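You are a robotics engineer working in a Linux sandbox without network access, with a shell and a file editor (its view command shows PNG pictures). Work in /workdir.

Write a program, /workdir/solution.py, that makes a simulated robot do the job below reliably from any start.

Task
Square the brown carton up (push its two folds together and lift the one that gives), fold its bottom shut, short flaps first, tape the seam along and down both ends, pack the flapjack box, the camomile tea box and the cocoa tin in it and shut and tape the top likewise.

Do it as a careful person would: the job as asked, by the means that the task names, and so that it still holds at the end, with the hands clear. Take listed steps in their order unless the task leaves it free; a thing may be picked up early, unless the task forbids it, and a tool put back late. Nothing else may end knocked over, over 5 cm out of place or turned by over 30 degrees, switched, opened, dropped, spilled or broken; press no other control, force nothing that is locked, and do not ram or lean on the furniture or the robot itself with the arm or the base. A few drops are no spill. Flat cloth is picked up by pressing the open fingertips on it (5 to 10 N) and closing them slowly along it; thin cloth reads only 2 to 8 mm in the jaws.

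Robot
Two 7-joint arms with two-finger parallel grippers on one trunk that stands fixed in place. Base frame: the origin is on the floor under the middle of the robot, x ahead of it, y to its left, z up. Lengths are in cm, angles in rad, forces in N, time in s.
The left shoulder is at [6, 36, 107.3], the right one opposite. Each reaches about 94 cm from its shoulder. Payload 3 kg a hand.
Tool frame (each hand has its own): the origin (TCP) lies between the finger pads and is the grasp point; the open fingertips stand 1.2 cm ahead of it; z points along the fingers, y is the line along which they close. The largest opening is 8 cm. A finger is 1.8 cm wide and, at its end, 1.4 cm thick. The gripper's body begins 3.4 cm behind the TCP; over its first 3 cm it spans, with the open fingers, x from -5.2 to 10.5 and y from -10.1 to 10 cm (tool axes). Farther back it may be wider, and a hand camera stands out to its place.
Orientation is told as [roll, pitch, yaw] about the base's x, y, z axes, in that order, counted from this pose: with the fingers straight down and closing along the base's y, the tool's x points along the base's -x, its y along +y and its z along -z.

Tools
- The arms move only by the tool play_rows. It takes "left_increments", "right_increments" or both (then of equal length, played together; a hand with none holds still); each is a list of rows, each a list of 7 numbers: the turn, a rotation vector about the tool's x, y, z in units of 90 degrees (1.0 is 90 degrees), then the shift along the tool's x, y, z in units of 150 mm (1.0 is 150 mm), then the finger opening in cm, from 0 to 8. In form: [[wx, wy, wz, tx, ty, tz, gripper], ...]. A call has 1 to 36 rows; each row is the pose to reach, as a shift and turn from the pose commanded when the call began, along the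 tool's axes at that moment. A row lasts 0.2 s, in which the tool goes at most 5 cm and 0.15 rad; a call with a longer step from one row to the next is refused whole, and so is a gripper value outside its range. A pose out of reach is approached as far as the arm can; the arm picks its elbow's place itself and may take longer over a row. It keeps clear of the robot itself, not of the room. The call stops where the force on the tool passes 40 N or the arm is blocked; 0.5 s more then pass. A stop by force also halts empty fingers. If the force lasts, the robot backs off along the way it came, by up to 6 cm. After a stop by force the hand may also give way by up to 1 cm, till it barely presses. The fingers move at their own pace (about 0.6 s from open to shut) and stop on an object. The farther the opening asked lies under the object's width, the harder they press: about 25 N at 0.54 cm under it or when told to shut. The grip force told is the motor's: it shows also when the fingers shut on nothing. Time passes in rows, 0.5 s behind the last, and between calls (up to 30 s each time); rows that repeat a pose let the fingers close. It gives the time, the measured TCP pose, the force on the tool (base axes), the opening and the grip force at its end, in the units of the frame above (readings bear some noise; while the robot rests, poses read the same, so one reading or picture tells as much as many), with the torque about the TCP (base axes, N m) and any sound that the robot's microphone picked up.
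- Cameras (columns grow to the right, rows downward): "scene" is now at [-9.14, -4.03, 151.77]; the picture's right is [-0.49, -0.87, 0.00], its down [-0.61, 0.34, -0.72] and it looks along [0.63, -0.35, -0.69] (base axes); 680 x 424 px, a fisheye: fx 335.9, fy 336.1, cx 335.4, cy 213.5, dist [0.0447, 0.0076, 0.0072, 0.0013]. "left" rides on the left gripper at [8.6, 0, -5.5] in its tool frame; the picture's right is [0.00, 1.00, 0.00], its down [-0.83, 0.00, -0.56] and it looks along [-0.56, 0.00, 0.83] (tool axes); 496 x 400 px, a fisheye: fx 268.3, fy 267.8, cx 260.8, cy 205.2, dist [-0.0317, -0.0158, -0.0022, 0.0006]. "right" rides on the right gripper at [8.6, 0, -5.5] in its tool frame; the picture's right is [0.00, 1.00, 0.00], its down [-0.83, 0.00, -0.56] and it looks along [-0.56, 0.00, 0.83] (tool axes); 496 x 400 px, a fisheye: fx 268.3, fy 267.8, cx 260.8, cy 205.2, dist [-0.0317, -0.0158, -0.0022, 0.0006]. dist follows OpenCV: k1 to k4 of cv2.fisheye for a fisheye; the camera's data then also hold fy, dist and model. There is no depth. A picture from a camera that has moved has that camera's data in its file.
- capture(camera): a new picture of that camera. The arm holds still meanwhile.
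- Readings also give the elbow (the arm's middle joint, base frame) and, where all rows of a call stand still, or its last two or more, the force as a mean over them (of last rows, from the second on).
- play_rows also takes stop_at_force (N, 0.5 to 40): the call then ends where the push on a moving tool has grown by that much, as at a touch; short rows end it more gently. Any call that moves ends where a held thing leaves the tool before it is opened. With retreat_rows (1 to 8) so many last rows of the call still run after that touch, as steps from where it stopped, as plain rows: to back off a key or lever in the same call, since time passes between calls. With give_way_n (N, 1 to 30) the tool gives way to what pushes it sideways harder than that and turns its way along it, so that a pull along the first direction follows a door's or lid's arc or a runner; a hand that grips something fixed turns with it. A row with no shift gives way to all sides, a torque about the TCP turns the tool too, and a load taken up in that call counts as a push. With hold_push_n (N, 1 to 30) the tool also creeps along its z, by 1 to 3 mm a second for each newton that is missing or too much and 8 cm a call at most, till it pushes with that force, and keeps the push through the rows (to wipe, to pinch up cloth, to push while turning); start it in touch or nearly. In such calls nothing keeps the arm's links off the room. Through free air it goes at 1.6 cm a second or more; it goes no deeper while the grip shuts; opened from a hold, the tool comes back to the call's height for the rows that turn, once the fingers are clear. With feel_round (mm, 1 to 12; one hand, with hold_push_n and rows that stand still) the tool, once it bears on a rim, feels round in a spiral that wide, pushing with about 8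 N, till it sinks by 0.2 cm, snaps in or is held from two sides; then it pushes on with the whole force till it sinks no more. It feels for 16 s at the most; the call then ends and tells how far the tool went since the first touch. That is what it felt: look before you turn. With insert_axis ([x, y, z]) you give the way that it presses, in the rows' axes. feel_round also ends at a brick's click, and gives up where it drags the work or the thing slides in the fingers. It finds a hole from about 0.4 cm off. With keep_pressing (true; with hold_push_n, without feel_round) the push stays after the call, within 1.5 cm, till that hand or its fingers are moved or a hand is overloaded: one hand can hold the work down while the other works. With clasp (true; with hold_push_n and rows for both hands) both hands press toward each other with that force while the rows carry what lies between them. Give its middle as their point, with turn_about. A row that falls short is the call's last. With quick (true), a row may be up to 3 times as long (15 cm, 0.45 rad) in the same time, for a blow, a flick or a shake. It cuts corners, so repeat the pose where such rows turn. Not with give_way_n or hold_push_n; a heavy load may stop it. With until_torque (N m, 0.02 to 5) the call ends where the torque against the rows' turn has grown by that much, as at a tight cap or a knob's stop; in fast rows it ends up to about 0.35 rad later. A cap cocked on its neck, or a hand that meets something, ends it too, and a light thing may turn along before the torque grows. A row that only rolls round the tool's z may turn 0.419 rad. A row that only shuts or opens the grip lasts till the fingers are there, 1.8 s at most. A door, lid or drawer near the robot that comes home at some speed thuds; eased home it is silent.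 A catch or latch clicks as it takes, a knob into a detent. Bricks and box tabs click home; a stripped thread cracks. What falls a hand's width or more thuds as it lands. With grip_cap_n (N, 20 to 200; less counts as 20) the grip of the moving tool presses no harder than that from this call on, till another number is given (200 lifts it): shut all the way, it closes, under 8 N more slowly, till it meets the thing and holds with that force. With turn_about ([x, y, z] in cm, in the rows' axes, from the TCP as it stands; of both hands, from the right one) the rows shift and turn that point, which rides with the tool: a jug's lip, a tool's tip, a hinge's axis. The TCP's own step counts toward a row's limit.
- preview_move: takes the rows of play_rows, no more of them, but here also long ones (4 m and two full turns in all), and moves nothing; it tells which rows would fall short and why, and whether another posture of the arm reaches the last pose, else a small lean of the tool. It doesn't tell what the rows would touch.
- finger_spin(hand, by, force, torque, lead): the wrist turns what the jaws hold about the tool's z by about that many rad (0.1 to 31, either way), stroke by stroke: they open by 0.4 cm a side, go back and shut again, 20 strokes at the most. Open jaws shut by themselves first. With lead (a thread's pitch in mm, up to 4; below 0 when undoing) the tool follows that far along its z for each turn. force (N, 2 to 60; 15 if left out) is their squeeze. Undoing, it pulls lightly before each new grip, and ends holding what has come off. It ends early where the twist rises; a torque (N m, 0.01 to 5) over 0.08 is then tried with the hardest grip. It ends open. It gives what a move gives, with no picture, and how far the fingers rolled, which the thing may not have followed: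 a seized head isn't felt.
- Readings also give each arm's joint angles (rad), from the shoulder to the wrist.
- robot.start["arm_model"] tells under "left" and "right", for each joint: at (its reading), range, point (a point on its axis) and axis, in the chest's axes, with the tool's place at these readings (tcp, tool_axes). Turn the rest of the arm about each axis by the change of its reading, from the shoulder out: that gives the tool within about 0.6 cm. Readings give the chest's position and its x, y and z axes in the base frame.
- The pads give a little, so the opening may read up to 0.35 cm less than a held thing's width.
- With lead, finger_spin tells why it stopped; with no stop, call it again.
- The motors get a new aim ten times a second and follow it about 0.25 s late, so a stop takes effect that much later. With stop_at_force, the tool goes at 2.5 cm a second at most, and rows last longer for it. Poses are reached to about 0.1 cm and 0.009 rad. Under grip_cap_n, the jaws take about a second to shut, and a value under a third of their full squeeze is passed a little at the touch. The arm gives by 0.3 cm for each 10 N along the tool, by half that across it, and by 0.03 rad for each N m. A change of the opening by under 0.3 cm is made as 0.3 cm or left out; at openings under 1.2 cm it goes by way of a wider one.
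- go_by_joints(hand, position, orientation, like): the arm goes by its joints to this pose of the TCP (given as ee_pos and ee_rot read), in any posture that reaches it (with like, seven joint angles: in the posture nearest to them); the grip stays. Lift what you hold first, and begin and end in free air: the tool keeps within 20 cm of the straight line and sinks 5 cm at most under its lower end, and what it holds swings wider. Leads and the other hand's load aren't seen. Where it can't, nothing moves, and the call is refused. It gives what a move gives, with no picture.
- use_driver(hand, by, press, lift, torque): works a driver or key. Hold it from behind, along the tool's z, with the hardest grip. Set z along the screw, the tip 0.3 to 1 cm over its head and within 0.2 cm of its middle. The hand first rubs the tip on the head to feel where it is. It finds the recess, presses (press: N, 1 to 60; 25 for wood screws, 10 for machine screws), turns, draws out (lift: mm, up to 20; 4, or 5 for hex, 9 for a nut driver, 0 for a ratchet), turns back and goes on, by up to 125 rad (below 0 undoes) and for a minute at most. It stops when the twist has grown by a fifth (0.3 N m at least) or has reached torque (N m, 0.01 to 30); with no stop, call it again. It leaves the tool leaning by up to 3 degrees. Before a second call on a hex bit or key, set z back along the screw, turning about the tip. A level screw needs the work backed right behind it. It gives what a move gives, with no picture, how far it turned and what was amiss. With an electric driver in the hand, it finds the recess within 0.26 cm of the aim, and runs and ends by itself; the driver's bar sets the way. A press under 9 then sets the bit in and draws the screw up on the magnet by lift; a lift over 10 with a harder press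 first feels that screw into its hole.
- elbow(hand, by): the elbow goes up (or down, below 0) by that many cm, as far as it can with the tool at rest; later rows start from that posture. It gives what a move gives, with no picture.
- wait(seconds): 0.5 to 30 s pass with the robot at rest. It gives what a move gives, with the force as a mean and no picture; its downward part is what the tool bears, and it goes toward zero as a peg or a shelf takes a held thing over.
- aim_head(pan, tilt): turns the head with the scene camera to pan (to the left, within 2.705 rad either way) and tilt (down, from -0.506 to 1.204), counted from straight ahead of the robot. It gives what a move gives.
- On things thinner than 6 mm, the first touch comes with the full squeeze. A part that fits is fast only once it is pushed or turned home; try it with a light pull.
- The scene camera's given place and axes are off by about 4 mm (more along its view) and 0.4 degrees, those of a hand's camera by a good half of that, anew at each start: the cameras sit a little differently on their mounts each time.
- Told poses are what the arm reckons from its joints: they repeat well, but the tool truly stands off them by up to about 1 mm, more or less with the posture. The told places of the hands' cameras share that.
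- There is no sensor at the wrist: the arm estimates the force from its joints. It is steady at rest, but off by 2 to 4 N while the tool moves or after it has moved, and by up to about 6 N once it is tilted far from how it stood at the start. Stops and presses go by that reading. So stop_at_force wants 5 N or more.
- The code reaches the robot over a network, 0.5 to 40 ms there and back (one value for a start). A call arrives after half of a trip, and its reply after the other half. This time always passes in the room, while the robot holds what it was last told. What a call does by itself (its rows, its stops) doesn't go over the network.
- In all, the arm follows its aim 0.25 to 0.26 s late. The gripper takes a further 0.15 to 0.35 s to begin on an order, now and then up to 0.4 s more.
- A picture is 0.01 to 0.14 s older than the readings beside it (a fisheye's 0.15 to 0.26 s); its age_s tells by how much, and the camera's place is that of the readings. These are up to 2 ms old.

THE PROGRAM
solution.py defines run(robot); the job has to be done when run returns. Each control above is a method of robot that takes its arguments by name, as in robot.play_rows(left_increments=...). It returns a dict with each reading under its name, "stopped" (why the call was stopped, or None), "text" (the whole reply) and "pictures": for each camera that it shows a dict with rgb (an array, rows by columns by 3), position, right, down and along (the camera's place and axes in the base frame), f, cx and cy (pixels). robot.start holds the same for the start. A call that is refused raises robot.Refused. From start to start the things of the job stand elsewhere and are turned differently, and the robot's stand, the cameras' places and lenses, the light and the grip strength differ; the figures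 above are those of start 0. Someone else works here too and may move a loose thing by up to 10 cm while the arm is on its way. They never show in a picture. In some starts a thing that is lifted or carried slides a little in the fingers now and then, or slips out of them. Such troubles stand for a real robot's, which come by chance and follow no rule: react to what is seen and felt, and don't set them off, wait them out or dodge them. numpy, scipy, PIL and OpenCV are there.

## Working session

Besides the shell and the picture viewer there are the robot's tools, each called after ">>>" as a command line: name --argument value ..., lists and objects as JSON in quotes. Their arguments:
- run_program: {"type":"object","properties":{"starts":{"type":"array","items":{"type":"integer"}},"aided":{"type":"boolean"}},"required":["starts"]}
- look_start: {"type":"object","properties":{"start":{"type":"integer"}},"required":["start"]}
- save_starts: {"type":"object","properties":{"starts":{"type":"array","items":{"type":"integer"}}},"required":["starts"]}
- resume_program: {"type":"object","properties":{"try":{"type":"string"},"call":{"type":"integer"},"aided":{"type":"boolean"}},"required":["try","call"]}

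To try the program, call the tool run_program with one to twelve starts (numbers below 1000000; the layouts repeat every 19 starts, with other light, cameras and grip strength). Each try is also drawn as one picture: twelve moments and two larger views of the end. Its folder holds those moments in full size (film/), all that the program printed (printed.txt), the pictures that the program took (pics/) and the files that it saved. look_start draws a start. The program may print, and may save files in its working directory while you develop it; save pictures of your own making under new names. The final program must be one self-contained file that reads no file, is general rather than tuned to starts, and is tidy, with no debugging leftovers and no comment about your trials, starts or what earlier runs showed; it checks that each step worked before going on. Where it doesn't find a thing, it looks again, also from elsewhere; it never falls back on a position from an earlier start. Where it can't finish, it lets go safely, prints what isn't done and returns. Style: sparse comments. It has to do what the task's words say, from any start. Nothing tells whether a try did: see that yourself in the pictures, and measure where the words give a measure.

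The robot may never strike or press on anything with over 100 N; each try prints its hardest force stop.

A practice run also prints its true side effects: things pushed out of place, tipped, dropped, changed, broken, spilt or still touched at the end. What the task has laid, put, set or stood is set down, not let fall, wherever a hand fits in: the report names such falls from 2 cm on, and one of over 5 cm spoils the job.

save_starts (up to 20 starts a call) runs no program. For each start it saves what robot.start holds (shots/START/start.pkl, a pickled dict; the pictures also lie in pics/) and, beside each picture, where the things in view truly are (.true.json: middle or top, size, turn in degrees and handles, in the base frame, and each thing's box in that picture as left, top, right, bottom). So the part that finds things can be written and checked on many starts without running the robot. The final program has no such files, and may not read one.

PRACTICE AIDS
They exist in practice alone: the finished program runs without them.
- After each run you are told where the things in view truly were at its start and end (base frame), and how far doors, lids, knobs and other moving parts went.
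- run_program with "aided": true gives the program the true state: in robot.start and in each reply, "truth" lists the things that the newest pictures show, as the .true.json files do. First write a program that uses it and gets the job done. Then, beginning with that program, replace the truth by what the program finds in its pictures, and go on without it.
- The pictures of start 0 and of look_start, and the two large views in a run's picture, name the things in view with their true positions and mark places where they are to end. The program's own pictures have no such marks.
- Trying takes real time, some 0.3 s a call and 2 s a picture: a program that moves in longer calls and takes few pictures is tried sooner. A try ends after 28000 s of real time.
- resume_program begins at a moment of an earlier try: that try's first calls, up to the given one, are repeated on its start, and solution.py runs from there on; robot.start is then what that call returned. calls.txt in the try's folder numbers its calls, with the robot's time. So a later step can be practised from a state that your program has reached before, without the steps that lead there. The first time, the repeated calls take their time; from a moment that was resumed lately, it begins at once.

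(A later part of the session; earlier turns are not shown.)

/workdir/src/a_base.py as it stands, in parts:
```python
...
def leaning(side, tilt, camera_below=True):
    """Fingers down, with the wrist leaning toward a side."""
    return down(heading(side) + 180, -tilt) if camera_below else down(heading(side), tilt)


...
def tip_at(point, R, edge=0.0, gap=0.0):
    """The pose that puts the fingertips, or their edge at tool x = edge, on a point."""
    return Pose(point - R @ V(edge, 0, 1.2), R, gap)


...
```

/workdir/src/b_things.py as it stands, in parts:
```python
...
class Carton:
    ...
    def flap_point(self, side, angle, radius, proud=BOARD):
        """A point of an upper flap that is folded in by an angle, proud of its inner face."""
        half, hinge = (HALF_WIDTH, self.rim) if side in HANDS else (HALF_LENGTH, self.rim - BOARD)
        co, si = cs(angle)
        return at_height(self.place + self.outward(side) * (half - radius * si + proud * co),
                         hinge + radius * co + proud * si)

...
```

```bash
cd /workdir && cat src/d_job.py
```

```text
LOOK_SIDE = {'left': 110, 'right': -70}
LOOK_JOINTS = {'left': (0.2, -0.2, 0.1, 2.3, 0.5, 0.8, -1.2), 'right': (-0.1, 0.35, 0.25, 1.6, 0.35, 1.3, -1.9)}
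GUN_JOINTS = (-0.25, 0.7, 0, 1.6, 0, 0.9, 0)
FLIP_JOINTS = (-0.45, 0.7, 0.55, 2.35, 2.1, 1.2, -3.1)
SURVEY = {'left': Pose(V(58, 12, 113), down(0), 8.0), 'right': Pose(V(58, -42, 113), down(0), 8.0)}
LOOKOUTS = [('left', SURVEY['left']), ('right', SURVEY['right']),
            ('left', Pose(V(72, 22, 110), down(-80), 8.0)), ('right', Pose(V(72, -24, 110), down(80), 8.0)),
            ('left', Pose(V(56, 36, 110), down(0), 8.0))]
ASIDE = {'left': Pose(V(56, 26, 106), down(-30), 8.0), 'right': Pose(V(56, -42, 108), down(0), 8.0)}
SEAM_YAW = -33
GUN_READY = Gun(V(66, -44, TABLE), -100)
GUN_HEIGHT, GUN_PITCH, ROLLER = 2.9, 14, V(-18.2, -3.6, 0)
FAR_END = {BOTTOM_UP: ((-5, -70), (-3.5, -74), (-2, -78), (-0.1, -82)),
           UPRIGHT: ((-4.6, -66), (-3.6, -70), (-2.4, -75), (-1, -79), (-0.1, -81))}
# The short wall's angle; the push; the left tool's tilt, height and shift; the right tool's tilt, radius and shift.
SQUARING = ((6, 1.1, 9, 0.38, 0, 15, 15, 0), (13, 1.0, 9, 0.38, 0, 15, 15, 0), (20, 0.9, 9, 0.38, 0, 15, 15, 0),
            (30, 0.7, 15, 0.55, 0, 15, 15, 0), (45, 0.5, 28, 0.95, 0.2, 15, 14.8, 0.2),
            (60, 0.3, 40, 1.3, 0.3, 15, 14.6, 0.3), (75, 0.2, 47, 1.5, 0, 20, 14.4, 0.35),
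            (85, 0.1, 56, 2.4, 0, 20, 14.2, 0.35), (92, 0.1, 61, 2.9, -0.3, 20, 14.1, 0.35))
PACKING = {TIN: (22, 0.0), FLAPJACK: (22, 1.3), TEA: (10, 0.0)}


def hand_points(pose):
    half = pose.gap / 2
    points = [(0.9, half, 1.2), (-0.9, half, 1.2), (0.9, half + 1.4, 1.2), (-0.9, half + 1.4, 1.2),
              (0, half + 2.6, -2.4), (1.8, 10.1, -3.4), (-1.8, 10.1, -3.4), (1.8, 5, -3.4), (-1.8, 5, -3.4),
              (-5.2, 1.7, -4.2), (10.3, 1.3, -5), (7.7, 1.3, -4.5), (4, 4, -12), (-4, 4, -12)]
    points = np.array(points)
    return pose.p + np.vstack([points, points * V(1, -1, 1)]) @ pose.R.T


def clearance(pose, blocks):
    points = hand_points(pose)
    return min([b.distance(points).min() for b in blocks] + [points[:, 2].min() - TABLE + 0.5])


def can_take(hand, pose):
    middle = MIDDLE_YAW[hand]
    return spare_reach(hand, pose) > 0.5 and abs(wrap(yaw_of(pose.R), middle) - middle) < 140


def edge_press(angle):
    """How far to press on a flap's edge so that it follows the fingertip."""
    return np.interp(angle, (0, 8, 20, 40, 55, 82), (0.4, 0.5, 0.5, 0.35, 0.25, 0.1))


def gun_pose(roller, across, lean):
    """The hand's pose for a place of the gun's roller; at lean 0 the gun hangs straight down."""
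    R = rot(across, -lean) @ frame(across, Z)
    return Pose(roller - R @ ROLLER, R @ rot(Y, GUN_PITCH))


def gun_raised(gun, angle):
    """The hand's pose with the gun's tail raised and its nose still on the table."""
    co, si = cs(angle)
    return Pose(gun.point(0, 0, 19.4 * si + GUN_HEIGHT * co + (0.3 if angle else 0)),
                down(gun.yaw, angle + GUN_PITCH))


class Job:
    def __init__(self, robot):
        self.robot, self.arms, self.eyes = robot, Arms(robot), Eyes()
        self.items, self.packed = {}, []
        self.front = self.left_edge = self.carton = self.gun = self.gun_home = self.work = None

    # Looking

    def go(self, high=104, **poses):
        """Rises, goes across and comes down."""
        ways = {}
        for hand, pose in poses.items():
            now = self.arms.aim[hand]
            ways[hand] = [now.at(max(now.p[2], high)), pose.at(max(pose.p[2], high)), pose]
        self.arms.travel(**ways)

    def look_pose(self, hand, around):
        side = toward(LOOK_SIDE[hand])
        return Pose(at_height(around + side * 20, 108.6), leaning(side, 25), 8.0)

    def stand_back(self, hands=HANDS):
        poses = {h: self.look_pose(h, self.work) for h in hands}
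        self.go(**poses)
        for h in hands:
            if self.arms.off_posture(h, LOOK_JOINTS[h]) > 0.6:
                self.arms.repose(h, poses[h], LOOK_JOINTS[h])

    def view(self, camera):
        return self.eyes.view(self.arms.picture(camera), self.arms)

    def search(self, what, recognise, hands=HANDS):
        for hand, pose in LOOKOUTS:
            if hand in hands:
                self.go(**{hand: pose})
                found = recognise(self.view(hand))
                if found:
                    return found
        raise Trouble(f'the {what} is not to be seen')

    def see_carton(self, *stances, hands=HANDS):
        self.stand_back(hands)
        views = [self.view(h) for h in hands]
        carton = self.eyes.carton(views, self.carton, stances)
        if not carton:
            carton = self.eyes.carton(views + [self.view('scene')], self.carton, stances)
        require(carton, 'the carton is not to be made out')
        self.carton = carton
        return carton

    def survey(self):
        self.robot.aim_head(pan=-0.15, tilt=0.72)
        self.go(**SURVEY)
        views = [self.view(h) for h in HANDS]
        self.front, self.left_edge = self.eyes.table_edges(views)
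        x = np.clip(self.front + 11.5, 62, 65)
        self.work = V(x, -3 + (x - 62) / 2, TABLE)
        self.carton = self.eyes.flat_carton(views) or self.search('carton', lambda v: self.eyes.flat_carton([v]))
        self.gun = self.eyes.gun(views[1]) or self.search('tape gun', self.eyes.gun)
        for name in SIZES:
            self.items[name] = self.eyes.item(views[0], name) or self.find_item(name)

    # The things to pack

    def find_item(self, name):
        self.items[name] = self.search(name, lambda view: self.eyes.item(view, name))
        return self.items[name]

    def obstacles(self, name):
        others = [item for other, item in self.items.items() if other != name]
        return others + (self.carton.blocks() if self.carton.stance != LYING else [])

    def plan_hold(self, item, grips, depth):
        """The best hold on an item among (pitch, offset toward the camera), with its cost."""
        gap = min(8.0, item.size[1] + 2.6)
        best = None
        for yaw in range(-180, 180, 30) if item.round else (item.yaw, item.yaw + 180):
            for pitch, offset in grips:
                if abs(offset) > item.size[0] / 2 - 2:
                    continue
                spot = item.place - toward(yaw) * offset + Z * (item.size[2] - depth)
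                pose = Pose(spot, down(yaw, pitch), gap)
                room = clearance(pose, self.obstacles(item.name))
                cost = abs(pitch) / 15 + abs(offset) / 2 + abs(wrap(yaw + 70)) / 150 - min(room, 2)
                if room > 0.4 and can_take('left', pose) and (not best or cost < best[0]):
                    best = cost, pose
        return best

    def take(self, name, grips, depth, high):
        """Grips an item after a last look from just above it; gives None if no hold suits."""
        for _ in range(5):
            plan = self.plan_hold(self.items[name], grips, depth)
            if not plan:
                return None
            hover = plan[1] + Z * 9
            self.go(high, left=hover)
            item = self.eyes.item(self.view('left'), name, self.items[name]) or self.find_item(name)
            self.items[name] = item
            plan = self.plan_hold(item, grips, depth)
            now = self.arms.aim['left']
            if plan and apart(plan[1].p, now.p) < 2.5 and np.linalg.norm(turn_between(plan[1].R, now.R)) < 0.6:
                self.arms.travel(left=[plan[1] + Z * 5])
                self.arms.move('left', plan[1], step=1.5)
                self.arms.grip('left', item.size[1], 0.9)
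                return plan[1]
        raise Trouble(f'the {name} does not stay put')

    def rake(self, name, high):
        """Draws an item that no hold reaches toward the arm, with the fingertips on its top."""
        for again in (True, False):
            item = self.items[name]
            way = unit(at_height(SHOULDER['left'] - item.place, 0))
            if self.carton.stance != LYING and apart(item.place, self.carton.place) < 25:
                way = unit(item.place - self.carton.place)
            ends = [item.place + toward(item.yaw) * k * (item.size[0] / 2 - 2.5) for k in (0, 0.5, -0.5, 1, -1)]
            poses = [tip_at(p + Z * item.size[2], leaning(way, 38), 0.9, 1.0) for p in ends]
            pose = next((p for p in poses if spare_reach('left', p) > 0), None)
            pose = pose or max(poses, key=lambda p: spare_reach('left', p))
            if again:
                self.go(high, left=pose + Z * 8 + way * 3)
                self.items[name] = self.eyes.item(self.view('left'), name, item) or self.find_item(name)
        self.go(pose.p[2] + 6, left=pose + Z * 1.2)
        self.arms.move('left', pose - Z * 0.25, step=0.3)
        self.arms.move('left', pose - Z * 0.25 + way * 9, step=1.2)
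        self.items[name] = replace(self.items[name], place=self.items[name].place + way * 8)
        hover = pose + way * 9 + Z * 10
        self.arms.travel(left=[hover])
        self.items[name] = self.eyes.item(self.view('left'), name, self.items[name]) or self.find_item(name)

    def slots(self):
        return [V(max(self.front + 7, 56) + 9.5 * k, min(self.left_edge - 8.5, 33), TABLE) for k in range(3)]

    def park(self, name, high):
        grips = [(pitch, offset) for pitch in (0, -12, -25, 20) for offset in (0, 3, -3)]
        for _ in range(3):
            hold = self.take(name, grips, 1.5, high)
            if hold:
                break
            self.rake(name, high)
        require(hold, f'the {name} is out of reach')
        item, others = self.items[name], self.obstacles(name)
        spread = np.linspace(-7, 7, 8)[:, None] * Y
        slot = min(self.slots(), key=lambda s: apart(s, item.place) + 100 * sum(
            b.distance(s + spread).min() < 5 for b in others))
        turn = rot(Z, -90 - yaw_of(hold.R))
        goal = Pose(slot + turn @ (hold.p - item.place) + Z * 0.1, turn @ hold.R)
        route = np.linspace(item.place, slot, 12)
        lift = Z * max([2] + [b.size[2] + 1.5 for b in others if b.distance(route).min() < 8])
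        shut = hold.opened(0.0)
        self.arms.play({'left': self.arms.unwound('left', [shut + lift, goal + lift, goal + Z])}, step=3)
        self.arms.move('left', goal, step=0.5)
        self.arms.release('left', hold.gap)
        self.items[name] = replace(item, place=slot, yaw=90)
        self.arms.travel(left=[goal + Z * 9])

    def clear_table(self):
        """Sets the three things down in a row at the left, out of the carton's way."""
        self.go(right=ASIDE['right'])
        for _ in range(9):
            waiting = [item for item in self.items.values() if min(apart(item.place, s) for s in self.slots()) > 2]
            if not waiting:
                return
            item = min(waiting, key=lambda i: -i.place[1] + 50 * (not self.plan_hold(i, [(0, 0), (-25, 0)], 1.5)))
            try:
                self.park(item.name, 88)
            except Trouble as trouble:
                self.recover(trouble)
                self.find_item(item.name)
        raise Trouble('the table is not clear')

    # Squaring the carton up

    def see_flat(self):
        middle = self.carton.place + self.carton.along * 7.5
        self.go(90, left=ASIDE['left'], right=Pose(at_height(middle - X * 6, 106), down(0), 8.0))
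        self.carton = (self.eyes.flat_carton([self.view('right')]) or
                       self.search('carton', lambda view: self.eyes.flat_carton([view])))
        return self.carton

    def slide_flat(self):
        """Slides the flat carton to where both hands reach its folds."""
        gun_side = max(self.gun.point(7.6, 2.5)[1] + 5.4, self.gun.point(-11)[1], self.gun.point(19)[1])
        goal = Carton(LYING, V(66, np.clip(gun_side + 33, -10, -5), TABLE), -94)

        def pressing(flat, along, height):
            return tip_at(flat.place + flat.along * along + Z * height, down(flat.yaw + 90), gap=3.0)

        for _ in range(6):
            flat = self.see_flat()
            if apart(flat.place, goal.place) < 2.5 and abs(flat.yaw - goal.yaw) < 3.5:
                return flat
            spots, end = {'left': (-6, 0.55), 'right': (21, 0.9)}, goal
            if spare_reach('left', pressing(flat, *spots['left'])) < 2:
                middle = flat.place + flat.along * 7.5
                shift = V(min(0, 65 - middle[0]), goal.place[1] - 7.5 - middle[1], 0)
                spots, end = {'right': (7.5, 0.9)}, replace(flat, place=flat.place + shift)
            stages = [replace(flat, place=flat.place + (end.place - flat.place) * k,
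                              yaw=flat.yaw + (end.yaw - flat.yaw) * k) for k in np.linspace(0, 1, 9)]
            ways = {h: [pressing(stage, *spot) for stage in stages] for h, spot in spots.items()}
            self.go(90, **{h: w[0] + Z * 1.5 for h, w in ways.items()})
            self.arms.play({h: w[:1] for h, w in ways.items()}, step=0.4)
            self.arms.play(ways, step=1.5, turn=0.06)
            self.arms.play({h: [w[-1] + Z * 3] for h, w in ways.items()})
            self.carton = end
        raise Trouble('the flat carton does not slide into place')

    def push_folds(self, flat):
        """Pushes the two folds together and follows the one that rises."""
        A, c, a = self.arms, flat.place, flat.along
        left_fold, hinge = c - a * HALF_LENGTH, c + a * HALF_LENGTH + Z * BOARD
        left = tip_at(left_fold - a * 1.0 + Z * 0.38, leaning(-a, 9, False), 0.9, 4.0)
        right = tip_at(hinge + a * 16 + Z * 0.52, leaning(a, 15, False), 0.9, 4.0)
        self.go(88, left=left + Z * 2, right=right + Z * 2)
        A.both([left], [right], step=0.5)
        A.both([left + a * 2.1], [right - a * 2.1], step=0.3)
        require(A.force('left') @ a < -5 and A.force('right') @ a > 5, 'the fingers missed the folds')
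        for angle, push, tilt, height, shift, right_tilt, radius, right_shift in SQUARING:
            co, si = cs(angle)
            left = tip_at(left_fold + a * (push + shift) + Z * height, leaning(-a, tilt, False), 0.9, 4.0)
            right = tip_at(hinge + a * (radius * co + right_shift - push) + Z * radius * si,
                           leaning(a, right_tilt, False), 0.9, 4.0)
            A.both([left], [right], step=1.0, turn=0.06)
        A.move('left', left - a * 3 + Z * 5)

    def fold_first_flap(self, tube):
        """Holds the open tube down and folds a short bottom flap in, which keeps it square."""
        A, c, a, b = self.arms, tube.place, tube.along, tube.across
        press = tip_at(c - a * 7 + Z * 15.35, down(heading(b)), gap=6.0)
        A.travel(left=[A.aim['left'].at(96) - a * 5, press + Z * 4 - a * 5, press + Z * 1.2])
        A.move('left', press - Z * 0.6, step=0.4)
        require(A.force('left')[2] > 7, 'the carton did not open')
        A.move('right', A.aim['right'] + Z * 3 + a * 3, step=1)

        def pushing(angle, radius, swing):
            co, si = cs(angle)
            fingers = b * cs(swing)[1] - a * cs(swing)[0]
< truncated lines 295-387 >
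...inspace(rest, 92, 12)], step=0.6)
            back = ((75, 0), (55, 0), (40, -0.3), (30, -1))
            self.arms.move(hand, *[by_edge(*w) for w in back], by_face(30, -0.5), step=1.5)
        else:
            self.go(high, **{hand: by_face(min(rest, 50) - 8, -1)})
        self.arms.move(hand, *[by_face(a, 0.15) for a in (45, 55, 70, 85, 95, 108, 122)], step=0.7)
        self.arms.move(hand, *[by_face(a, 0) for a in (105, 95, 85, 70, 55)], by_face(55, -9), step=1.5)

    def fold_short_flaps(self, stance):
        box = self.see_carton(stance)
        waiting = ['far', 'near'] if max(box.flaps[h] for h in HANDS) < 25 else []
        for _ in range(5):
            if not waiting:
                return box
            self.fold_short_flap(box, waiting.pop(0))
            box = self.see_carton(stance)
            waiting = waiting or [side for side in ('far', 'near') if box.flaps[side] < 47]
        raise Trouble('a short flap does not stay folded')

    def seam_hold(self, box, press, gap=2.5):
        spot = at_height(box.place - box.along * 7.5, box.rim + BOARD - press)
        return tip_at(spot, down(box.yaw, -40), 0.9, gap)

    def fold_long_flaps(self, box):
        """Folds both long flaps over the short ones by their edges; the left hand then holds the seam shut."""
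        A, s, t = self.arms, box.along, box.across

        def right_at(angle, press, radius=FLAP):
            spot = box.flap_point('right', angle, radius) + s * 4.5 - Z * press
            return tip_at(spot, leaning(-t, 25), 0.9 * np.clip((angle - 65) / 10, 0, 1))

        def left_at(angle, press):
            return tip_at(box.flap_point('left', angle, FLAP, 0.25) - s * 7.5 - Z * press, down(box.yaw, -40), 0.9)

        def press_edge(hand, pose_at, last):
            first = box.flaps[hand]
            self.go(box.rim + 13, **{hand: pose_at(first, -1.2)})
            A.move(hand, pose_at(first, 0.4), step=0.4)
            A.move(hand, *[pose_at(a, edge_press(a)) for a in np.linspace(first, max(first, last), 8)], step=0.5)
            require(A.force(hand)[2] > 2, f'the fingers slid off the {hand} flap')

        if box.flaps['right'] < 30:
            shorts = tip_at(at_height(box.place + t * 3.2, box.rim - 1.9), down(box.yaw - 90), gap=8.0)
            self.go(box.rim + 13, left=shorts + Z * 8)
            A.move('left', shorts + Z * 2.5, step=1)
            A.move('left', shorts, step=0.5)
            press_edge('right', right_at, 42)
            A.move('left', shorts + Z * 4, step=0.7)
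            A.travel(left=[shorts + Z * 13, shorts + Z * 15 + t * 9 - s * 4])
        else:
            press_edge('right', right_at, 42)
        A.move('right', right_at(54, 0.35), right_at(65, 0.3), step=0.6)
        press_edge('left', left_at, 55)
        A.move('right', right_at(77, 0.3, 6.4), right_at(90, 0.3, 5.4), step=0.6)
        A.move('left', left_at(70, 0.15), left_at(82, 0.1), self.seam_hold(box, 0.1, 0.0), step=0.6)
        A.move('left', self.seam_hold(box, 0.1))
        A.move('left', self.seam_hold(box, 1.15), step=0.3)
        require(A.force('left')[2] > 10, 'the long flaps are not held')
        A.move('right', A.aim['right'] + Z * 3, A.aim['right'] + Z * 12 - t * 12, step=2)

    # The tape gun

    def see_gun(self, pose):
        """Looks at the gun from above a pose."""
        hover = pose + Z * 14
        self.go(100, right=ASIDE['right'].at(104))
        self.arms.repose('right', Pose(at_height(hover.p, 100), hover.R), GUN_JOINTS)
        self.arms.travel(right=[hover])
        self.gun = self.eyes.gun(self.view('right')) or self.search('tape gun', self.eyes.gun, ['right'])
        return self.gun

    def tail_hold(self, gun, goal):
        turn = np.clip(wrap(goal.yaw - gun.yaw), -135, 135)
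        yaws = [wrap(gun.yaw + k, MIDDLE_YAW['right']) for k in (0, 180)]
        yaw = min(yaws, key=lambda y: max(abs(y - 45), abs(y + turn - 45), 150))
        return Pose(gun.point(-6, 0, GUN_HEIGHT), down(yaw, -10 if yaw == yaws[0] else 10), 6.0), turn

    def drag_gun(self, goal):
        A, gun = self.arms, self.gun
        hold, turn = self.tail_hold(gun, goal)
        self.go(88, right=hold + Z * 5)
        A.move('right', hold, step=2)
        A.grip('right', 2.25, 0.4)
        ways = []
        for share in np.linspace(0, 1, 9)[1:]:
            self.gun = replace(gun, place=gun.place + (goal.place - gun.place) * share, yaw=gun.yaw + turn * share)
            ways.append(Pose(self.gun.point(-6, 0, GUN_HEIGHT), rot(Z, turn * share) @ hold.R))
        A.move('right', *ways, step=2, turn=0.1)
        A.release('right', 6.0)
        A.travel(right=[ways[-1] + Z * 8])

    def bring_gun(self, goal):
        for _ in range(5):
            near = apart(self.gun.place, goal.place) < 2.5 and abs(wrap(self.gun.yaw - goal.yaw)) < 8
            ready = near and goal is GUN_READY
            gun = self.see_gun(gun_raised(self.gun, 0).opened(8.0) if ready else self.tail_hold(self.gun, goal)[0])
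            self.gun_home = self.gun_home or gun
            if apart(gun.place, goal.place) < 2.5 and abs(wrap(gun.yaw - goal.yaw)) < 8:
                require(not gun.overturned, 'the gun is overturned')
                if near:
                    return gun
            else:
                self.drag_gun(goal)
        raise Trouble('the tape gun does not come to its place')

    def take_gun(self):
        A, gun = self.arms, self.bring_gun(GUN_READY)
        hold = gun_raised(gun, 0).opened(6.0)
        A.travel(right=[hold + Z * 4])
        A.move('right', hold, step=1.5)
        A.grip('right', 2.25, 0.4)
        A.move('right', *[gun_raised(gun, a) for a in (5, 15, 25, 35, 45, 55)], step=2, turn=0.1)

    def lay_gun_down(self):
        A = self.arms
        ways = [gun_raised(GUN_READY, a) for a in (55, 45, 35, 25, 15, 5, 0)]
        A.move('right', ways[0] + Z * 4, ways[0], step=3, turn=0.1)
        A.move('right', *ways[1:], step=2, turn=0.1)
        A.release('right', 6.0)
        self.gun = GUN_READY
        A.travel(right=[ways[-1] + Z * 12])

    def run_tape(self, box):
        """Rolls tape up the far end, along the seam and down the near end, and cuts it."""
        A, s, t = self.arms, box.along, box.across
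        top = at_height(box.place, box.rim + 0.22)

        def pose(along, height, lean):
            return gun_pose(top + s * along + Z * height, t, lean)

        def roll(*ways, step=0.5, turn=0.06):
            A.move('right', *[pose(*w) for w in ways], step=step, turn=turn)
            self.note(ways[-1], top, s)

        def feel_wall(along, height, lean):
            hold = A.aim['left']
            require(A.touch('right', pose(along, height, lean), step=0.1), 'the roller missed the end wall')
            roller = A.aim['right'].p + A.aim['right'].R @ rot(Y, -GUN_PITCH) @ ROLLER
            A.move('left', hold)
            return (roller - top) @ s

        A.move('right', pose(15, -1, 0) - t * 22 + Z * 3, pose(15, -1, -30) - t * 10, pose(15, -1, -30),
               step=3, turn=0.1)
        climb = FAR_END[box.stance]
        roll((14, *climb[0]), step=2, turn=0.12)
        A.sync('right')
        wall = feel_wall(11.3, *climb[0])
        for height, lean in climb:
            roll((wall - 0.35, height, lean))
        corner = [(wall - 1.2 + 0.88 * cs(a)[0], 0.88 * cs(a)[1] - 0.05, lean)
                  for a, lean in ((30, -58), (60, -28), (90, 0))]
        roll(*corner)
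        roll((9, 0.75, 2))
        roll((3, 0.75, 2))

        # The tape holds the flaps now, so the left hand makes way and holds the carton by its edge.
        edge = tip_at(top + t * 6.3, leaning(t, 50), 0.9, 4.0)
        A.move('left', A.aim['left'] + Z * 3, A.aim['left'] + Z * 6 - s * 3 + t * 6, step=1)
        A.travel(left=[edge + Z * 5 + t * 6, edge + Z * 0.6])
        A.move('left', edge - Z * 0.7, step=0.3)
        roll((-4, 0.75, 2), step=0.8)
        roll((-10.5, 0.75, 2), step=0.8)
        roll((-12.3, 0.9, 2))
        roll((-13.3, 0.9, 20), (-13.5, -0.3, 82), step=1, turn=0.12)
        wall = feel_wall(-11.3, -0.3, 82) + 0.35
        cut = False
        for height, lean in ((-0.3, 82), (-2, 82), (-4, 82), (-5.5, 82), (-5.5, 60), (-5.5, 45), (-5.5, 38),
                             (-5.5, 32), (-5.5, 26)):
            roll((wall, height, lean))
            cut = A.heard('snap')
            if cut and lean < 82:
                break
        roll((wall - 3, -5.5, 36), step=1, turn=0.12)
        roll((wall - 5, 2, 10), step=2, turn=0.12)
        A.both([edge + Z * 8 + t * 6], [A.aim['right'] - t * 18 + s * 14], step=3)

    def note(self, *_):
        pass

    def seal(self, stance):
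        self.fold_long_flaps(self.fold_short_flaps(stance))
        box = self.see_carton(stance, hands=['right'])
        self.take_gun()
        self.run_tape(box)
        self.lay_gun_down()
        self.see_carton(stance)

    # Turning over and packing

    def turn_over(self):
        """Clasps the carton between the hands and rolls it end over end."""
        A, box = self.arms, self.see_carton(BOTTOM_UP, UPRIGHT)
        if box.stance == UPRIGHT:
            return

        def clasp(angle, stand_off, lift=0.0):
            co, si = cs(angle)
            share = angle / 180
            t = toward(box.yaw + (SEAM_YAW - box.yaw) * share + 90)
            height = max(11.5 * co, -7.35 * co) + 11.35 * si + lift
            middle = box.place + (self.work - box.place) * share + Z * height
            return (tip_at(middle + t * (7.85 + stand_off), leaning(t, 60), -0.9),
                    tip_at(middle - t * (7.85 + stand_off), frame(t, -Z) @ rot(Z, angle), gap=8.0))

        def play(*states, **options):
            pairs = [clasp(*state) for state in states]
            A.both([p[0] for p in pairs], [p[1] for p in pairs], **options)

        left, right = clasp(0, 4)
        self.go(right=ASIDE['right'])
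        A.repose('right', right - box.across * 10 + Z * 14, FLIP_JOINTS)
        A.travel(left=[left + Z * 12 + box.across * 4, left], right=[right + Z * 2, right], step=3)
        play((0, 0.5), (0, -0.35), step=0.5)
        require(A.force('left') @ box.across > 3 and A.force('right') @ box.across < -3, 'the carton is not clasped')
        self.carton = Carton(UPRIGHT, self.work, SEAM_YAW)
        play(*[(angle, -0.35, 0.8) for angle in range(0, 181, 5)])
        play((180, -0.35), step=0.4)
        play((180, 3), step=1)
        left, right = clasp(180, 6)
        A.travel(left=[left + Z * 22], right=[right + Z * 22 - self.carton.across * 6])
        A.repose('right', self.look_pose('right', self.work), LOOK_JOINTS['right'])

    def spread_flaps(self):
        """Bends the long top flaps out of the way."""
        box = self.bring_to_place(UPRIGHT)

        def bending(side, angle):
            return tip_at(box.flap_point(side, -angle, 6, 0), leaning(box.outward(side), 8), 0.9)

        self.go(**{h: bending(h, -10) + Z * 3 for h in HANDS})
        for angles, step in (((-10, 10, 30, 50, 70, 90, 110), 0.8), ((90, 70, 50), 1.0)):
            self.arms.play({h: [bending(h, a) for a in angles] for h in HANDS}, step=step)
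        box = self.see_carton(UPRIGHT)
        require(max(box.flaps[h] for h in HANDS) < -40, 'the top flaps are not spread')

    def raise_flaps(self):
        """Pushes the spread flaps up again, from both sides at once."""
        for last in (22, 30, 38, None):
            box = self.see_carton(UPRIGHT)
            if min(box.flaps[h] for h in HANDS) > -14:
                return
            require(last, 'the top flaps do not come up')

            def pushing(side, angle):
                spot = box.flap_point(side, angle, FLAP) - Z * 1.2 if angle < 0 else box.flap_point(side, angle, 6.3)
                return tip_at(spot, leaning(box.outward(side), max(angle, 0)), -0.9)

            starts = {h: pushing(h, box.flaps[h]) + box.outward(h) * 2 for h in HANDS}
            self.go(box.rim + 13, **starts)
            self.arms.play({h: [pushing(h, a) for a in np.linspace(box.flaps[h], last, 10)] for h in HANDS}, step=0.8)
            self.arms.play({h: [pushing(h, -25) + box.outward(h) * 2] for h in HANDS}, step=1.5)

    def put_in(self, name):
        A, box = self.arms, self.see_carton(UPRIGHT)
        s, t = box.along, box.across
        self.go(right=ASIDE['right'])
        pitch, offset = PACKING[name]
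        hold = self.take(name, [(pitch, offset)], 0.4, 99)
        if not hold:
            self.park(name, 99)
            hold = self.take(name, [(pitch, offset)], 0.4, 99)
        require(hold, f'the {name} cannot be taken')
        size = self.items[name].size
        R = down(box.yaw - 90, pitch)
        under = 4.2 if name == TEA else 0
        goal = Pose(box.place + t * (1.3 if pitch > 15 else 0) + s * 0.2 + Z * (under + size[2] + 0.1), R, 0.0)
        ways = [hold.opened(0.0) + Z * 2, (goal + t * 24).at(90), (goal + t * 20).at(97), goal.at(97)]
        A.play({'left': A.unwound('left', ways)})
        A.sync('left')
        if name == TIN:
            def rolled(angle, lift=0.0):
                co, si = cs(angle)
                return Pose(box.place + t * 1.3 - s * 6 * si + Z * (0.9 + 5.2 * co + 2.7 * si + lift), rot(t, angle) @ R)

            A.move('left', goal.at(91), rolled(0, 1.5), step=1.5)
            A.move('left', *[rolled(a, 0.8) for a in (12, 24, 35)], rolled(35), step=0.6, turn=0.08)
            A.release('left')
            A.move('left', rolled(35, 3), rolled(18, 3.5), rolled(0, 4), step=1, turn=0.1)
        else:
            A.move('left', goal.at(91), goal + Z, step=1.5)
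            A.move('left', goal, step=0.4)
            A.release('left', size[1] + 1.2)
        A.move('left', A.aim['left'].at(101), step=2)
        self.view('left')
        del self.items[name]

    def pack(self):
        for name in PACKING:
            if name in self.items:
                self.put_in(name)

    def put_gun_back(self):
        self.go(left=ASIDE['left'])
        self.bring_gun(self.gun_home)
        self.go(**ASIDE)

    def recover(self, trouble):
        print('Trouble:', trouble)
        A = self.arms
        for h in HANDS:
            A.held[h] = 0.0
        A.sync(*HANDS)
        A.play({h: [A.aim[h].opened(8.0)] for h in HANDS})
        A.play({h: [A.aim[h] - A.aim[h].R[:, 2] * 3 + Z * 3] for h in HANDS if A.aim[h].p[2] < 200}, step=1.5)

    def steps(self):
        return [('look round', self.survey), ('clear the table', self.clear_table),
                ('square the carton up', self.square_up),
                ('stand it in place', lambda: self.bring_to_place(BOTTOM_UP)),
                ('shut and tape the bottom', lambda: self.seal(BOTTOM_UP)),
                ('turn the carton over', self.turn_over), ('open its top', self.spread_flaps),
                ('pack the three things', self.pack), ('raise the top flaps', self.raise_flaps),
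                ('shut and tape the top', lambda: self.seal(UPRIGHT)),
                ('put the tape gun back', self.put_gun_back)]
```

```bash
cd /workdir && sed -n 286,392p src/d_job.py
```

```text
        press = tip_at(c - a * 7 + Z * 15.35, down(heading(b)), gap=6.0)
        A.travel(left=[A.aim['left'].at(96) - a * 5, press + Z * 4 - a * 5, press + Z * 1.2])
        A.move('left', press - Z * 0.6, step=0.4)
        require(A.force('left')[2] > 7, 'the carton did not open')
        A.move('right', A.aim['right'] + Z * 3 + a * 3, step=1)

        def pushing(angle, radius, swing):
            co, si = cs(angle)
            fingers = b * cs(swing)[1] - a * cs(swing)[0]
            stand_off = BOARD + 1.4 * abs(cs(angle - swing)[1])
            point = c + a * 10.65 - b * 5.2 + Z * 10 - (b * co + a * si) * radius + (a * co - b * si) * stand_off
            return tip_at(point, frame(fingers, Z))

        start = pushing(-15, 5.5, 0)
        A.travel(right=[A.aim['right'].at(96) + a * 10, start + Z * 10 + a * 4, start])
        stroke = [pushing(*w) for w in ((10, 5.5, 0), (30, 5.5, 5), (50, 5.5, 10), (70, 5, 18), (90, 4.5, 25))]
        A.move('right', *stroke, pushing(96, 4.2, 30), step=1.0)
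        A.move('left', press + Z * 3, step=0.6)
        A.move('right', *stroke[::-1], start + a * 6, step=1.5)
        self.carton = replace(tube, skew=87)

    def stand_up(self, tube):
        """Pinches a corner of the upper bottom flap and tips the tube onto its top flaps."""
        A = self.arms
        lying = np.column_stack([tube.along, tube.across, Z])
        standing = np.column_stack([-Y, -Z, X])
        co, si = cs(tube.skew)
        middle = tube.place + tube.along * 7.5 * co + Z * (7.5 * si + 0.2)
        corner, fingers = V(8.5 + 7.5 * co, -11.5, 7.5 * si + BOARD), frame(V(-1, 1, 0), V(-1, -1, 0))
        pinch = Pose(middle + lying @ corner, lying @ fingers, 4.0)
        self.go(left=ASIDE['left'].at(110))
        self.go(right=Pose(pinch.p + tube.along * 12 + Z * 8, down(-90, 45), 4.0))
        A.travel(right=[Pose(pinch.p + tube.along * 10 - tube.across * 3, frame(-tube.along, Z)),
                        pinch - pinch.R[:, 2] * 6])
        A.move('right', pinch, step=1)
        A.grip('right', BOARD, 0.2)
        goal, ways = V(66, -10, TABLE), []
        for share in np.linspace(0, 1, 10):
            R = blend(np.eye(3), standing @ lying.T, share) @ lying
            height = 13.05 * abs(R[2, 1]) + 7.7 * abs(R[2, 2]) + 1.0
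            ways.append(Pose(at_height(middle + (goal - middle) * share, TABLE + height) + R @ corner, R @ fingers))
        self.carton = Carton(BOTTOM_UP, goal, -90)
        A.move('right', *ways, step=2, turn=0.09)
        A.move('right', ways[-1] - Z * 1.0, step=0.4)
        A.release('right', 4.0)
        A.travel(right=[A.aim['right'] - ways[-1].R[:, 2] * 7])

    def square_up(self):
        for _ in range(4):
            if self.carton.stance == LYING and self.carton.skew < 70:
                flat = self.slide_flat()
                self.push_folds(flat)
                self.fold_first_flap(flat)
            else:
                self.stand_up(self.carton)
            if self.see_carton(LYING, BOTTOM_UP).stance == BOTTOM_UP:
                return
        raise Trouble('the carton does not stand')

    def bring_to_place(self, stance):
        """Turns and slides the open carton by a long flap to where both arms can work on it."""
        A = self.arms
        for _ in range(4):
            box = self.see_carton(stance)
            turn = wrap(SEAM_YAW - box.yaw)
            if apart(box.place, self.work) < 1.8 and abs(turn) < 3.5:
                return box
            pinch = Pose(box.flap_point('right', box.flaps['right'], FLAP - 1.2, BOARD / 2), down(box.yaw), 4.0)
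            self.go(left=ASIDE['left'].at(110))
            self.go(106, right=pinch + Z * 4)
            A.move('right', pinch, step=1.5)
            A.grip('right', BOARD, 0.2)
            ways = [Pose(box.place + (self.work - box.place) * k + rot(Z, turn * k) @ (pinch.p - box.place),
                         down(box.yaw + turn * k)) for k in np.linspace(0, 1, 7)]
            self.carton = replace(box, place=self.work, yaw=SEAM_YAW)
            A.move('right', *[w + Z * 0.3 for w in ways], ways[-1], step=2, turn=0.1)
            A.release('right', 4.0)
            A.travel(right=[ways[-1] + Z * 6])
        raise Trouble('the carton does not stay in its place')

    # Folding

    def fold_short_flap(self, box, side):
        """Starts the flap by its edge, then bends it well in, since it springs back."""
        hand = 'right' if side == 'far' else 'left'
        out, beside = box.outward(side), box.outward(hand)
        R = leaning(beside, -8)

        def by_edge(angle, press):
            return tip_at(box.flap_point(side, angle, FLAP, 0.25) + beside * 3.3 - Z * press, R, -0.9)

        def by_face(angle, press):
            corner = 1.4 * np.clip((90 - angle) / 5, -1, 1)
            spot = box.flap_point(side, angle, 4.5 + corner) + out * corner
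            return tip_at(spot + beside * 3.3 - Z * press, R, -0.9)

        rest, high = box.flaps[side], box.rim + 13
        other = 'left' if hand == 'right' else 'right'
        self.go(**{other: ASIDE[other].at(110)})
        if rest < 25:
            self.go(high, **{hand: by_edge(rest, -1.2)})
            self.arms.move(hand, *[by_edge(a, edge_press(a)) for a in np.linspace(rest, 92, 12)], step=0.6)
            back = ((75, 0), (55, 0), (40, -0.3), (30, -1))
            self.arms.move(hand, *[by_edge(*w) for w in back], by_face(30, -0.5), step=1.5)
        else:
            self.go(high, **{hand: by_face(min(rest, 50) - 8, -1)})
        self.arms.move(hand, *[by_face(a, 0.15) for a in (45, 55, 70, 85, 95, 108, 122)], step=0.7)
```

```bash
cd /workdir && cat src/z_dev.py src/c_truth.py mk.py dev/v.py; ls runs | tail -8; cat runs/053_start0/stages.txt; cat runs/053_start0/printed.txt | tail -30
```

```text
import pickle, os, time, traceback
np.set_printoptions(precision=1, suppress=True)


def facts(views):
    T = {}
    for v in views:
        v = v if isinstance(v, dict) else v.pic
        T.update({t['name'].replace('brown carton ', ''): t for t in v.get('truth', [])})
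    return T


class TrueEyes:
    def table_edges(self, views):
        p = views[0] if isinstance(views[0], dict) else views[0].pic
        def prof(P):
            d = P - p['position']; x, y, z = d @ p['right'], d @ p['down'], d @ p['along']
            r = np.hypot(x, y); t = np.arctan2(r, z); k = p['dist']
            s = t * (1 + k[0]*t**2 + k[1]*t**4 + k[2]*t**6 + k[3]*t**8) / r
            g = cv2.remap(p['rgb'], (p['f']*x*s+p['cx']).astype('f4'), (p['fy']*y*s+p['cy']).astype('f4'), 1).astype(float).mean(2)
            return np.log(np.median(g, 1))
        xs = np.arange(43, 58, .2); ys = np.arange(28, 60, .2)
        g = prof(np.stack(np.broadcast_arrays(xs[:, None], np.arange(-10, 28, .5)[None], 74.), -1)); f = xs[2:-2][np.argmax(g[4:]-g[:-4])]
        g = prof(np.stack(np.broadcast_arrays(np.arange(57, 85, .5)[None], ys[:, None], 74.), -1)); l = ys[2:-2][np.argmax((g[:-4]-g[4:]) > 0.15)+1]
        return f, l

    def flat_carton(self, views):
        c = TrueEyes.carton(self, views, None, [LYING])
        return c

    def carton(self, views, guess, stances):
        T = facts(views)
        if TRUTH and 'brown carton' not in T: T = {**facts([JOB.arms.picture('scene')]), **T}
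        c = T.get('brown carton')
        if not c: return None
        skew = next((T[k]['now'] if 'back' not in k else 180 - T[k]['now'] for k in ('left wall', 'right wall', 'back wall') if k in T), 87)
        p = V(*c['centre'][:2], TABLE)
        if c['tilt'] < 30: return Carton(LYING, p, c['yaw'], skew)
        up = c['centre'][2] < 83
        a = toward(c['yaw']); n = toward(c['yaw'] + (-90 if up else 90))
        M = p + a * 7.5 * cs(skew)[0] + n * 7.67
        end = 'top' if up else 'bottom'
        names = dict(right='front', left='back', near='right' if up else 'left', far='left' if up else 'right')
        flaps = {k: T.get(f'{v} {end} flap', {}).get('now', 90) for k, v in names.items()}
        return Carton(UPRIGHT if up else BOTTOM_UP, M, wrap(c['yaw'] + 180 * up), skew, flaps)

    def gun(self, view):
        g = facts([view]).get('red tape gun')
        if not g: return None
        u = toward(g['yaw']); v = toward(g['yaw'] + 90); c = V(*g['centre'][:2], TABLE)
        over = (V(*g['handles'][0]) - c) @ v > 0
        return Gun(c - 4.2 * u + (1.5 if over else -1.5) * v, g['yaw'], bool(over))

    def item(self, view, name, guess=None):
        t = facts([view]).get(name)
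        if not t: return None
        L, W, H = SIZES[name]
        if 45 < t['tilt'] < 135: W, H = H, W
        return Block(V(*t['centre'][:2], TABLE), t['yaw'], (L, W, H), name)


class Counting:
    def __init__(self, robot, n):
        self.r, self.n, self.Refused, self.start, self.stage = robot, n, robot.Refused, robot.start, ''
    def __getattr__(self, name):
        def call(**kw):
            self.n += 1
            out = getattr(self.r, name)(**kw)
            if name == 'capture':
                pic = out['pictures'][kw['camera']]; pic['truth'] = out.get('truth', [])
                pic['camera'], pic['call'], pic['stage'] = kw['camera'], self.n, self.stage
                pic['reply'] = {k: v for k, v in JOB.arms.reply.items() if k.startswith(('left_', 'right_'))}
                pic['guess'] = repr(JOB.carton)
                pickle.dump({**pic, 'rgb': cv2.imencode('.png', pic['rgb'])[1]}, open('%03d_%s.pkl' % (self.n, kw['camera']), 'wb'))
            elif 'out of reach' in out['text']:
                print('  SHORT', self.n, [l[:20] + l[55:] for l in out['text'].split('\n') if 'out of reach' in l])
            if name != 'capture' and out['stopped'] and 'as was asked' not in out['stopped']: print('  STOP', self.n, out['stopped'][:110])
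            return out
        return call


def brief(x):
    if isinstance(x, Carton): return '%s (%.1f,%.1f) %.1f sk%.0f %s' % (x.stance, *x.place[:2], x.yaw, x.skew, ' '.join('%s%.0f' % (k[0], v) for k, v in x.flaps.items()))
    if isinstance(x, Gun): return '(%.1f,%.1f) %.1f %s' % (*x.place[:2], x.yaw, 'OVER' if x.overturned else '')
    if isinstance(x, Block): return '%s (%.1f,%.1f) %.0f h%.1f' % (x.name[:4], *x.place[:2], x.yaw, x.size[2])
    return str(np.round(x, 1) if isinstance(x, tuple) else x)


def logged(name):
    f = getattr(Eyes, name)
    def g(self, *a, **k):
        t0 = time.process_time(); out = f(self, *a, **k); extra = ''
        first = a[0] if isinstance(a[0], list) else [a[0]]
        if facts(first) and not TRUTH and hasattr(TrueEyes, name): extra = ' | true ' + brief(getattr(TrueEyes, name)(self, *a, **k))
        print(' ', JOB.robot.n, name, brief(out) + extra, '%.0fs' % (time.process_time() - t0) if time.process_time() - t0 > 3 else '')
        return out
    setattr(Eyes, name, g)


def note(self, way, top, s):
    A = self.arms; m = A.measured('right'); q = m.p + m.R @ rot(Y, -GUN_PITCH) @ ROLLER - top; F = A.force('right')
    T = rot(Y, GUN_PITCH) @ m.R.T @ V(*A.reply['right_torque'])
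    snd = ' '.join(l for l in A.reply['text'].split('\n') if 'heard' in l)
    print('    %.1f,%.1f,%d d%.2f,%.2f F%.0f,%.0f T%.2f w%.2f L%.0f %s' % (*way, q @ s - way[0], q[2] - way[1], F @ s, F[2], T[2], A.width('right'), A.force('left')[2], 'r' * snd.count('rip') + 'S' * snd.count('snap')))


def run(robot):
    global JOB
    for n in ('table_edges', 'flat_carton', 'carton', 'gun', 'item', 'taped', 'inside'):
        if hasattr(Eyes, n): logged(n)
    Job.note = note
    JOB = job = Job(Counting(robot, RESUME['call'] if RESUME else 0))
    first = 0
    if RESUME:
        first = RESUME['stage']
        for k, v in eval(RESUME['state'], {**globals(), 'array': np.array, 'np': np}).items(): setattr(job, k, v)
        for h in HANDS: job.arms.aim[h].gap = job.arms.width(h) if job.arms.width(h) < 7.7 else 8.0
    for i, (name, step) in enumerate(job.steps()):
        if i < first or i > LAST: continue
        job.robot.stage = name
        with np.printoptions(precision=3):
            state = repr({k: v for k, v in vars(job).items() if k not in ('robot', 'arms', 'eyes')})
        open('stages.txt', 'a').write(repr(dict(stage=i, call=job.robot.n, state=state)) + '\n')
        print('==', i, name, job.robot.n)
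        for attempt in range(TRIES):
            try:
                step(); break
            except (Trouble, robot.Refused) as trouble:
                print('  at', job.robot.n, [f.name + ':%d' % f.lineno for f in traceback.extract_tb(trouble.__traceback__)][1:5], job.arms.force('left'), job.arms.force('right'), job.arms.width('left'), job.arms.width('right'))
                job.robot.capture(camera='scene')
                job.recover(trouble)
        else:
            print('FAILED', name); return
    print('DONE', job.robot.n)
class Eyes:
    def view(self, pic, arms): return pic
    def table_edges(self, views): return TrueEyes.table_edges(self, views)
    def flat_carton(self, views): return TrueEyes.flat_carton(self, views)
    def carton(self, views, guess, stances): return TrueEyes.carton(self, views, guess, stances)
    def gun(self, view): return TrueEyes.gun(self, view)
    def item(self, view, name, guess=None): return TrueEyes.item(self, view, name, guess)


import sys, argparse
p=argparse.ArgumentParser(); p.add_argument('--truth',action='store_true'); p.add_argument('--resume',nargs=2); p.add_argument('--last',type=int,default=99); p.add_argument('--tries',type=int,default=3); p.add_argument('--final',action='store_true'); p.add_argument('--extra')
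a=p.parse_args(); R=lambda f: open('/workdir/src/'+f).read()
s=R('a_base.py')+R('b_things.py')+R('c_truth.py' if a.truth else 'c_see.py')+R('d_job.py')
if a.final: s+=R('e_run.py')
else:
    res=None
    if a.resume:
        res=[r for r in map(eval,open(f'/workdir/runs/{a.resume[0]}/stages.txt')) if r['stage']==int(a.resume[1])][0]; print('resume at call',res['call'])
    s+=f'TRUTH, RESUME, LAST, TRIES = {a.truth}, {res!r}, {a.last}, {a.tries}\n'+R('z_dev.py')
    if a.extra: s+=open(a.extra).read()
open('/workdir/solution.py','w').write(s); compile(s,'solution.py','exec')
import sys, glob, pickle, os, cv2, numpy as np
from PIL import Image, ImageDraw
def loadp(f):
    p=pickle.load(open(f,'rb'))
    if 'rgb' in p: p['rgb']=cv2.imdecode(p['rgb'],1)
    else:
        d=os.path.dirname(f); A=sorted(glob.glob(d+'/*.pkl')); B=[b for b in sorted(glob.glob(d+'/pics/*.png')) if not os.path.basename(b).startswith('000')]
        p['rgb']=np.array(Image.open(B[A.index(f)]).convert('RGB'))
    return p
def find(run,n): return glob.glob(f'/workdir/runs/{run}*/{int(n):03d}_*.pkl')[0]
def tile(ims,cols,sc=1.0,out='/tmp/a.png',labels=None):
    ims=[Image.fromarray(i).resize((int(i.shape[1]*sc),int(i.shape[0]*sc)),Image.LANCZOS) for i in ims]
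    w=max(i.width for i in ims); h=max(i.height for i in ims)
    M=Image.new('RGB',(w*cols,h*((len(ims)+cols-1)//cols)))
    for k,im in enumerate(ims):
        if labels: ImageDraw.Draw(im).text((3,3),labels[k],fill=(255,255,0))
        M.paste(im,((k%cols)*w,(k//cols)*h))
    M.save(out)
if __name__=='__main__':
    if os.path.exists('/tmp/a.png'): os.remove('/tmp/a.png')
    ims=[];L=[]
    for a in sys.argv[3:]:
        if ':' in a: run,a=a.split(':')
        if a[0]=='f': im=np.array(Image.open(glob.glob(f'/workdir/runs/{run}*/film/{int(a[1:]):02d}_*')[0]).convert('RGB')); im=cv2.resize(im,(496,im.shape[0]*496//im.shape[1]),interpolation=cv2.INTER_AREA)
        else:
            p=loadp(find(run,a)); im=p['rgb'][24:,100:596] if p['camera']=='scene' else p['rgb'][::-1,::-1]
        ims.append(np.ascontiguousarray(im)); L.append(run+':'+a)
    tile(ims,int(sys.argv[1]),float(sys.argv[2]),labels=L)
046_start1
047_start1
048_start1
049_start1
050_start0
051_start0
052_start0
053_start0
[0.351, 0.616, 0.209, 1.585, -0.147, 0.96, -1.613] [-0.072, 0.138, 0.478, 2.166, 0.337, 0.489, -0.799] [28.69, 25.87, 128.4] [17.89, -33.0, 137.59]
1.9 [-0.9 -1.   8. ]
25 -4 right hand would fall short: row 1, 2, 3, 4, 5, 6, 7, 8, 9, 10, 11, 12, 13 (row 1: the arm would meet the other arm; short by 2.4 cm and 0.0 rad; no clear posture reaches
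25 0 right hand would fall short: row 3, 4, 5, 6, 7, 8, 9, 10, 11, 12, 13 (row 3: the arm would meet the other arm; short by 0.8 cm and 0.0 rad; no clear posture reaches the l
25 4.5 right hand would fall short: row 6, 7, 8, 9, 10, 11, 12, 13 (row 6: the arm would meet the other arm; short by 0.5 cm and 0.0 rad; no clear posture reaches the last pose 
25 7.5 every row is in reach
33 -4 right hand would fall short: row 1, 2, 3, 4, 5, 6, 7, 8, 9, 10, 11, 12, 13 (row 1: the arm would meet the other arm; short by 1.4 cm and 0.017 rad; no clear posture reach
33 0 right hand would fall short: row 5, 6, 7, 8, 9, 10, 11, 12, 13 (row 5: the arm would meet the other arm; short by 0.3 cm and 0.0 rad; no clear posture reaches the last po
33 4.5 every row is in reach
33 7.5 every row is in reach
2.6 [-2.7  0.4 17.4]
25 -4 right hand would fall short: row 1, 2, 3, 4, 5, 6, 7, 8, 9, 10, 11, 12, 13 (row 1: the arm would meet the other arm; short by 7.4 cm and 0.0 rad; no clear posture reaches
25 0 right hand would fall short: row 1, 2, 3, 4, 5, 6, 7, 8, 9, 10, 11, 12, 13 (row 1: the arm would meet the other arm; short by 3.5 cm and 0.0 rad; no clear posture reaches
25 4.5 right hand would fall short: row 5, 6, 7, 8, 9, 10, 11, 12, 13 (row 5: the arm would meet the other arm; short by 0.6 cm and 0.0 rad; no clear posture reaches the last po
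25 7.5 every row is in reach
33 -4 right hand would fall short: row 1, 2, 3, 4, 5, 6, 7, 8, 9, 10, 11, 12, 13 (row 1: the arm would meet the other arm; short by 1.8 cm and 0.035 rad; no clear posture reach
33 0 right hand would fall short: row 5, 6, 7, 8, 9, 10, 11, 12, 13 (row 5: the arm would meet the other arm; short by 0.8 cm and 0.0 rad; no clear posture reaches the last po
33 4.5 every row is in reach
33 7.5 every row is in reachcat: runs/053_start0/stages.txt: No such file or directory
```

```bash
cd /workdir && python - <<'E'
s=open('src/d_job.py').read()
s=s.replace("""spot = box.flap_point('right', angle, radius) + s * 4.5 - Z * press
            return tip_at(spot, leaning(-t, 25), 0.9""","""spot = box.flap_point('right', angle, radius) + s * 7 - Z * press
            return tip_at(spot, leaning(-t, 30), 0.9""")
s=s.replace("box.rim - 1.9), down","box.rim - 2.5), down")
open('src/d_job.py','w').write(s)
E
cat runs/052_start0/stages.txt | cut -c1-600; cat runs/052_start0/printed.txt | tail -20;  python mk.py --truth --resume 051_start0 4 --tries 1
```

```text
{'stage': 4, 'call': 101, 'state': "{'items': {'cocoa tin': Block(place=array([59.2, 33. , 74. ]), yaw=90, size=(5.4, 5.4, 5.6), name='cocoa tin'), 'flapjack box': Block(place=array([68.7, 33. , 74. ]), yaw=90, size=(13.0, 4.6, 4.2), name='flapjack box'), 'camomile tea box': Block(place=array([78.2, 33. , 74. ]), yaw=90, size=(11.0, 5.2, 4.8), name='camomile tea box')}, 'packed': [], 'front': np.float64(52.20000000000013), 'left_edge': np.float64(49.199999999999925), 'carton': Carton(stance='bottom up', place=array([63.88 , -2.159, 74.   ]), yaw=-33.0, skew=84.5, flaps={'right': -0.0, 'left': 
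== 4 shut and tape the bottom 101
  104 carton bottom up (63.9,-2.2) -33.0 sk84 r-0 l-3 n0 f53 
  111 carton bottom up (64.1,-1.8) -35.0 sk87 r-0 l-1 n0 f94 
  120 carton bottom up (64.2,-1.3) -37.0 sk87 r-1 l-1 n72 f54 
  SHORT 126 ['right hand out of rean: row 11 (row 11: the arm would meet the other arm; short by 0.6 cm and 0.0 rad)']
  at 126 ['<lambda>:1028', 'seal:899', 'fold_long_flaps:765', 'press_edge:757'] [-0.3 -0.2  4.8] [-1.1  0.3 12.4] 7.98 0.0
Trouble: the right hand fell short
FAILED shut and tape the bottom
resume at call 101
```

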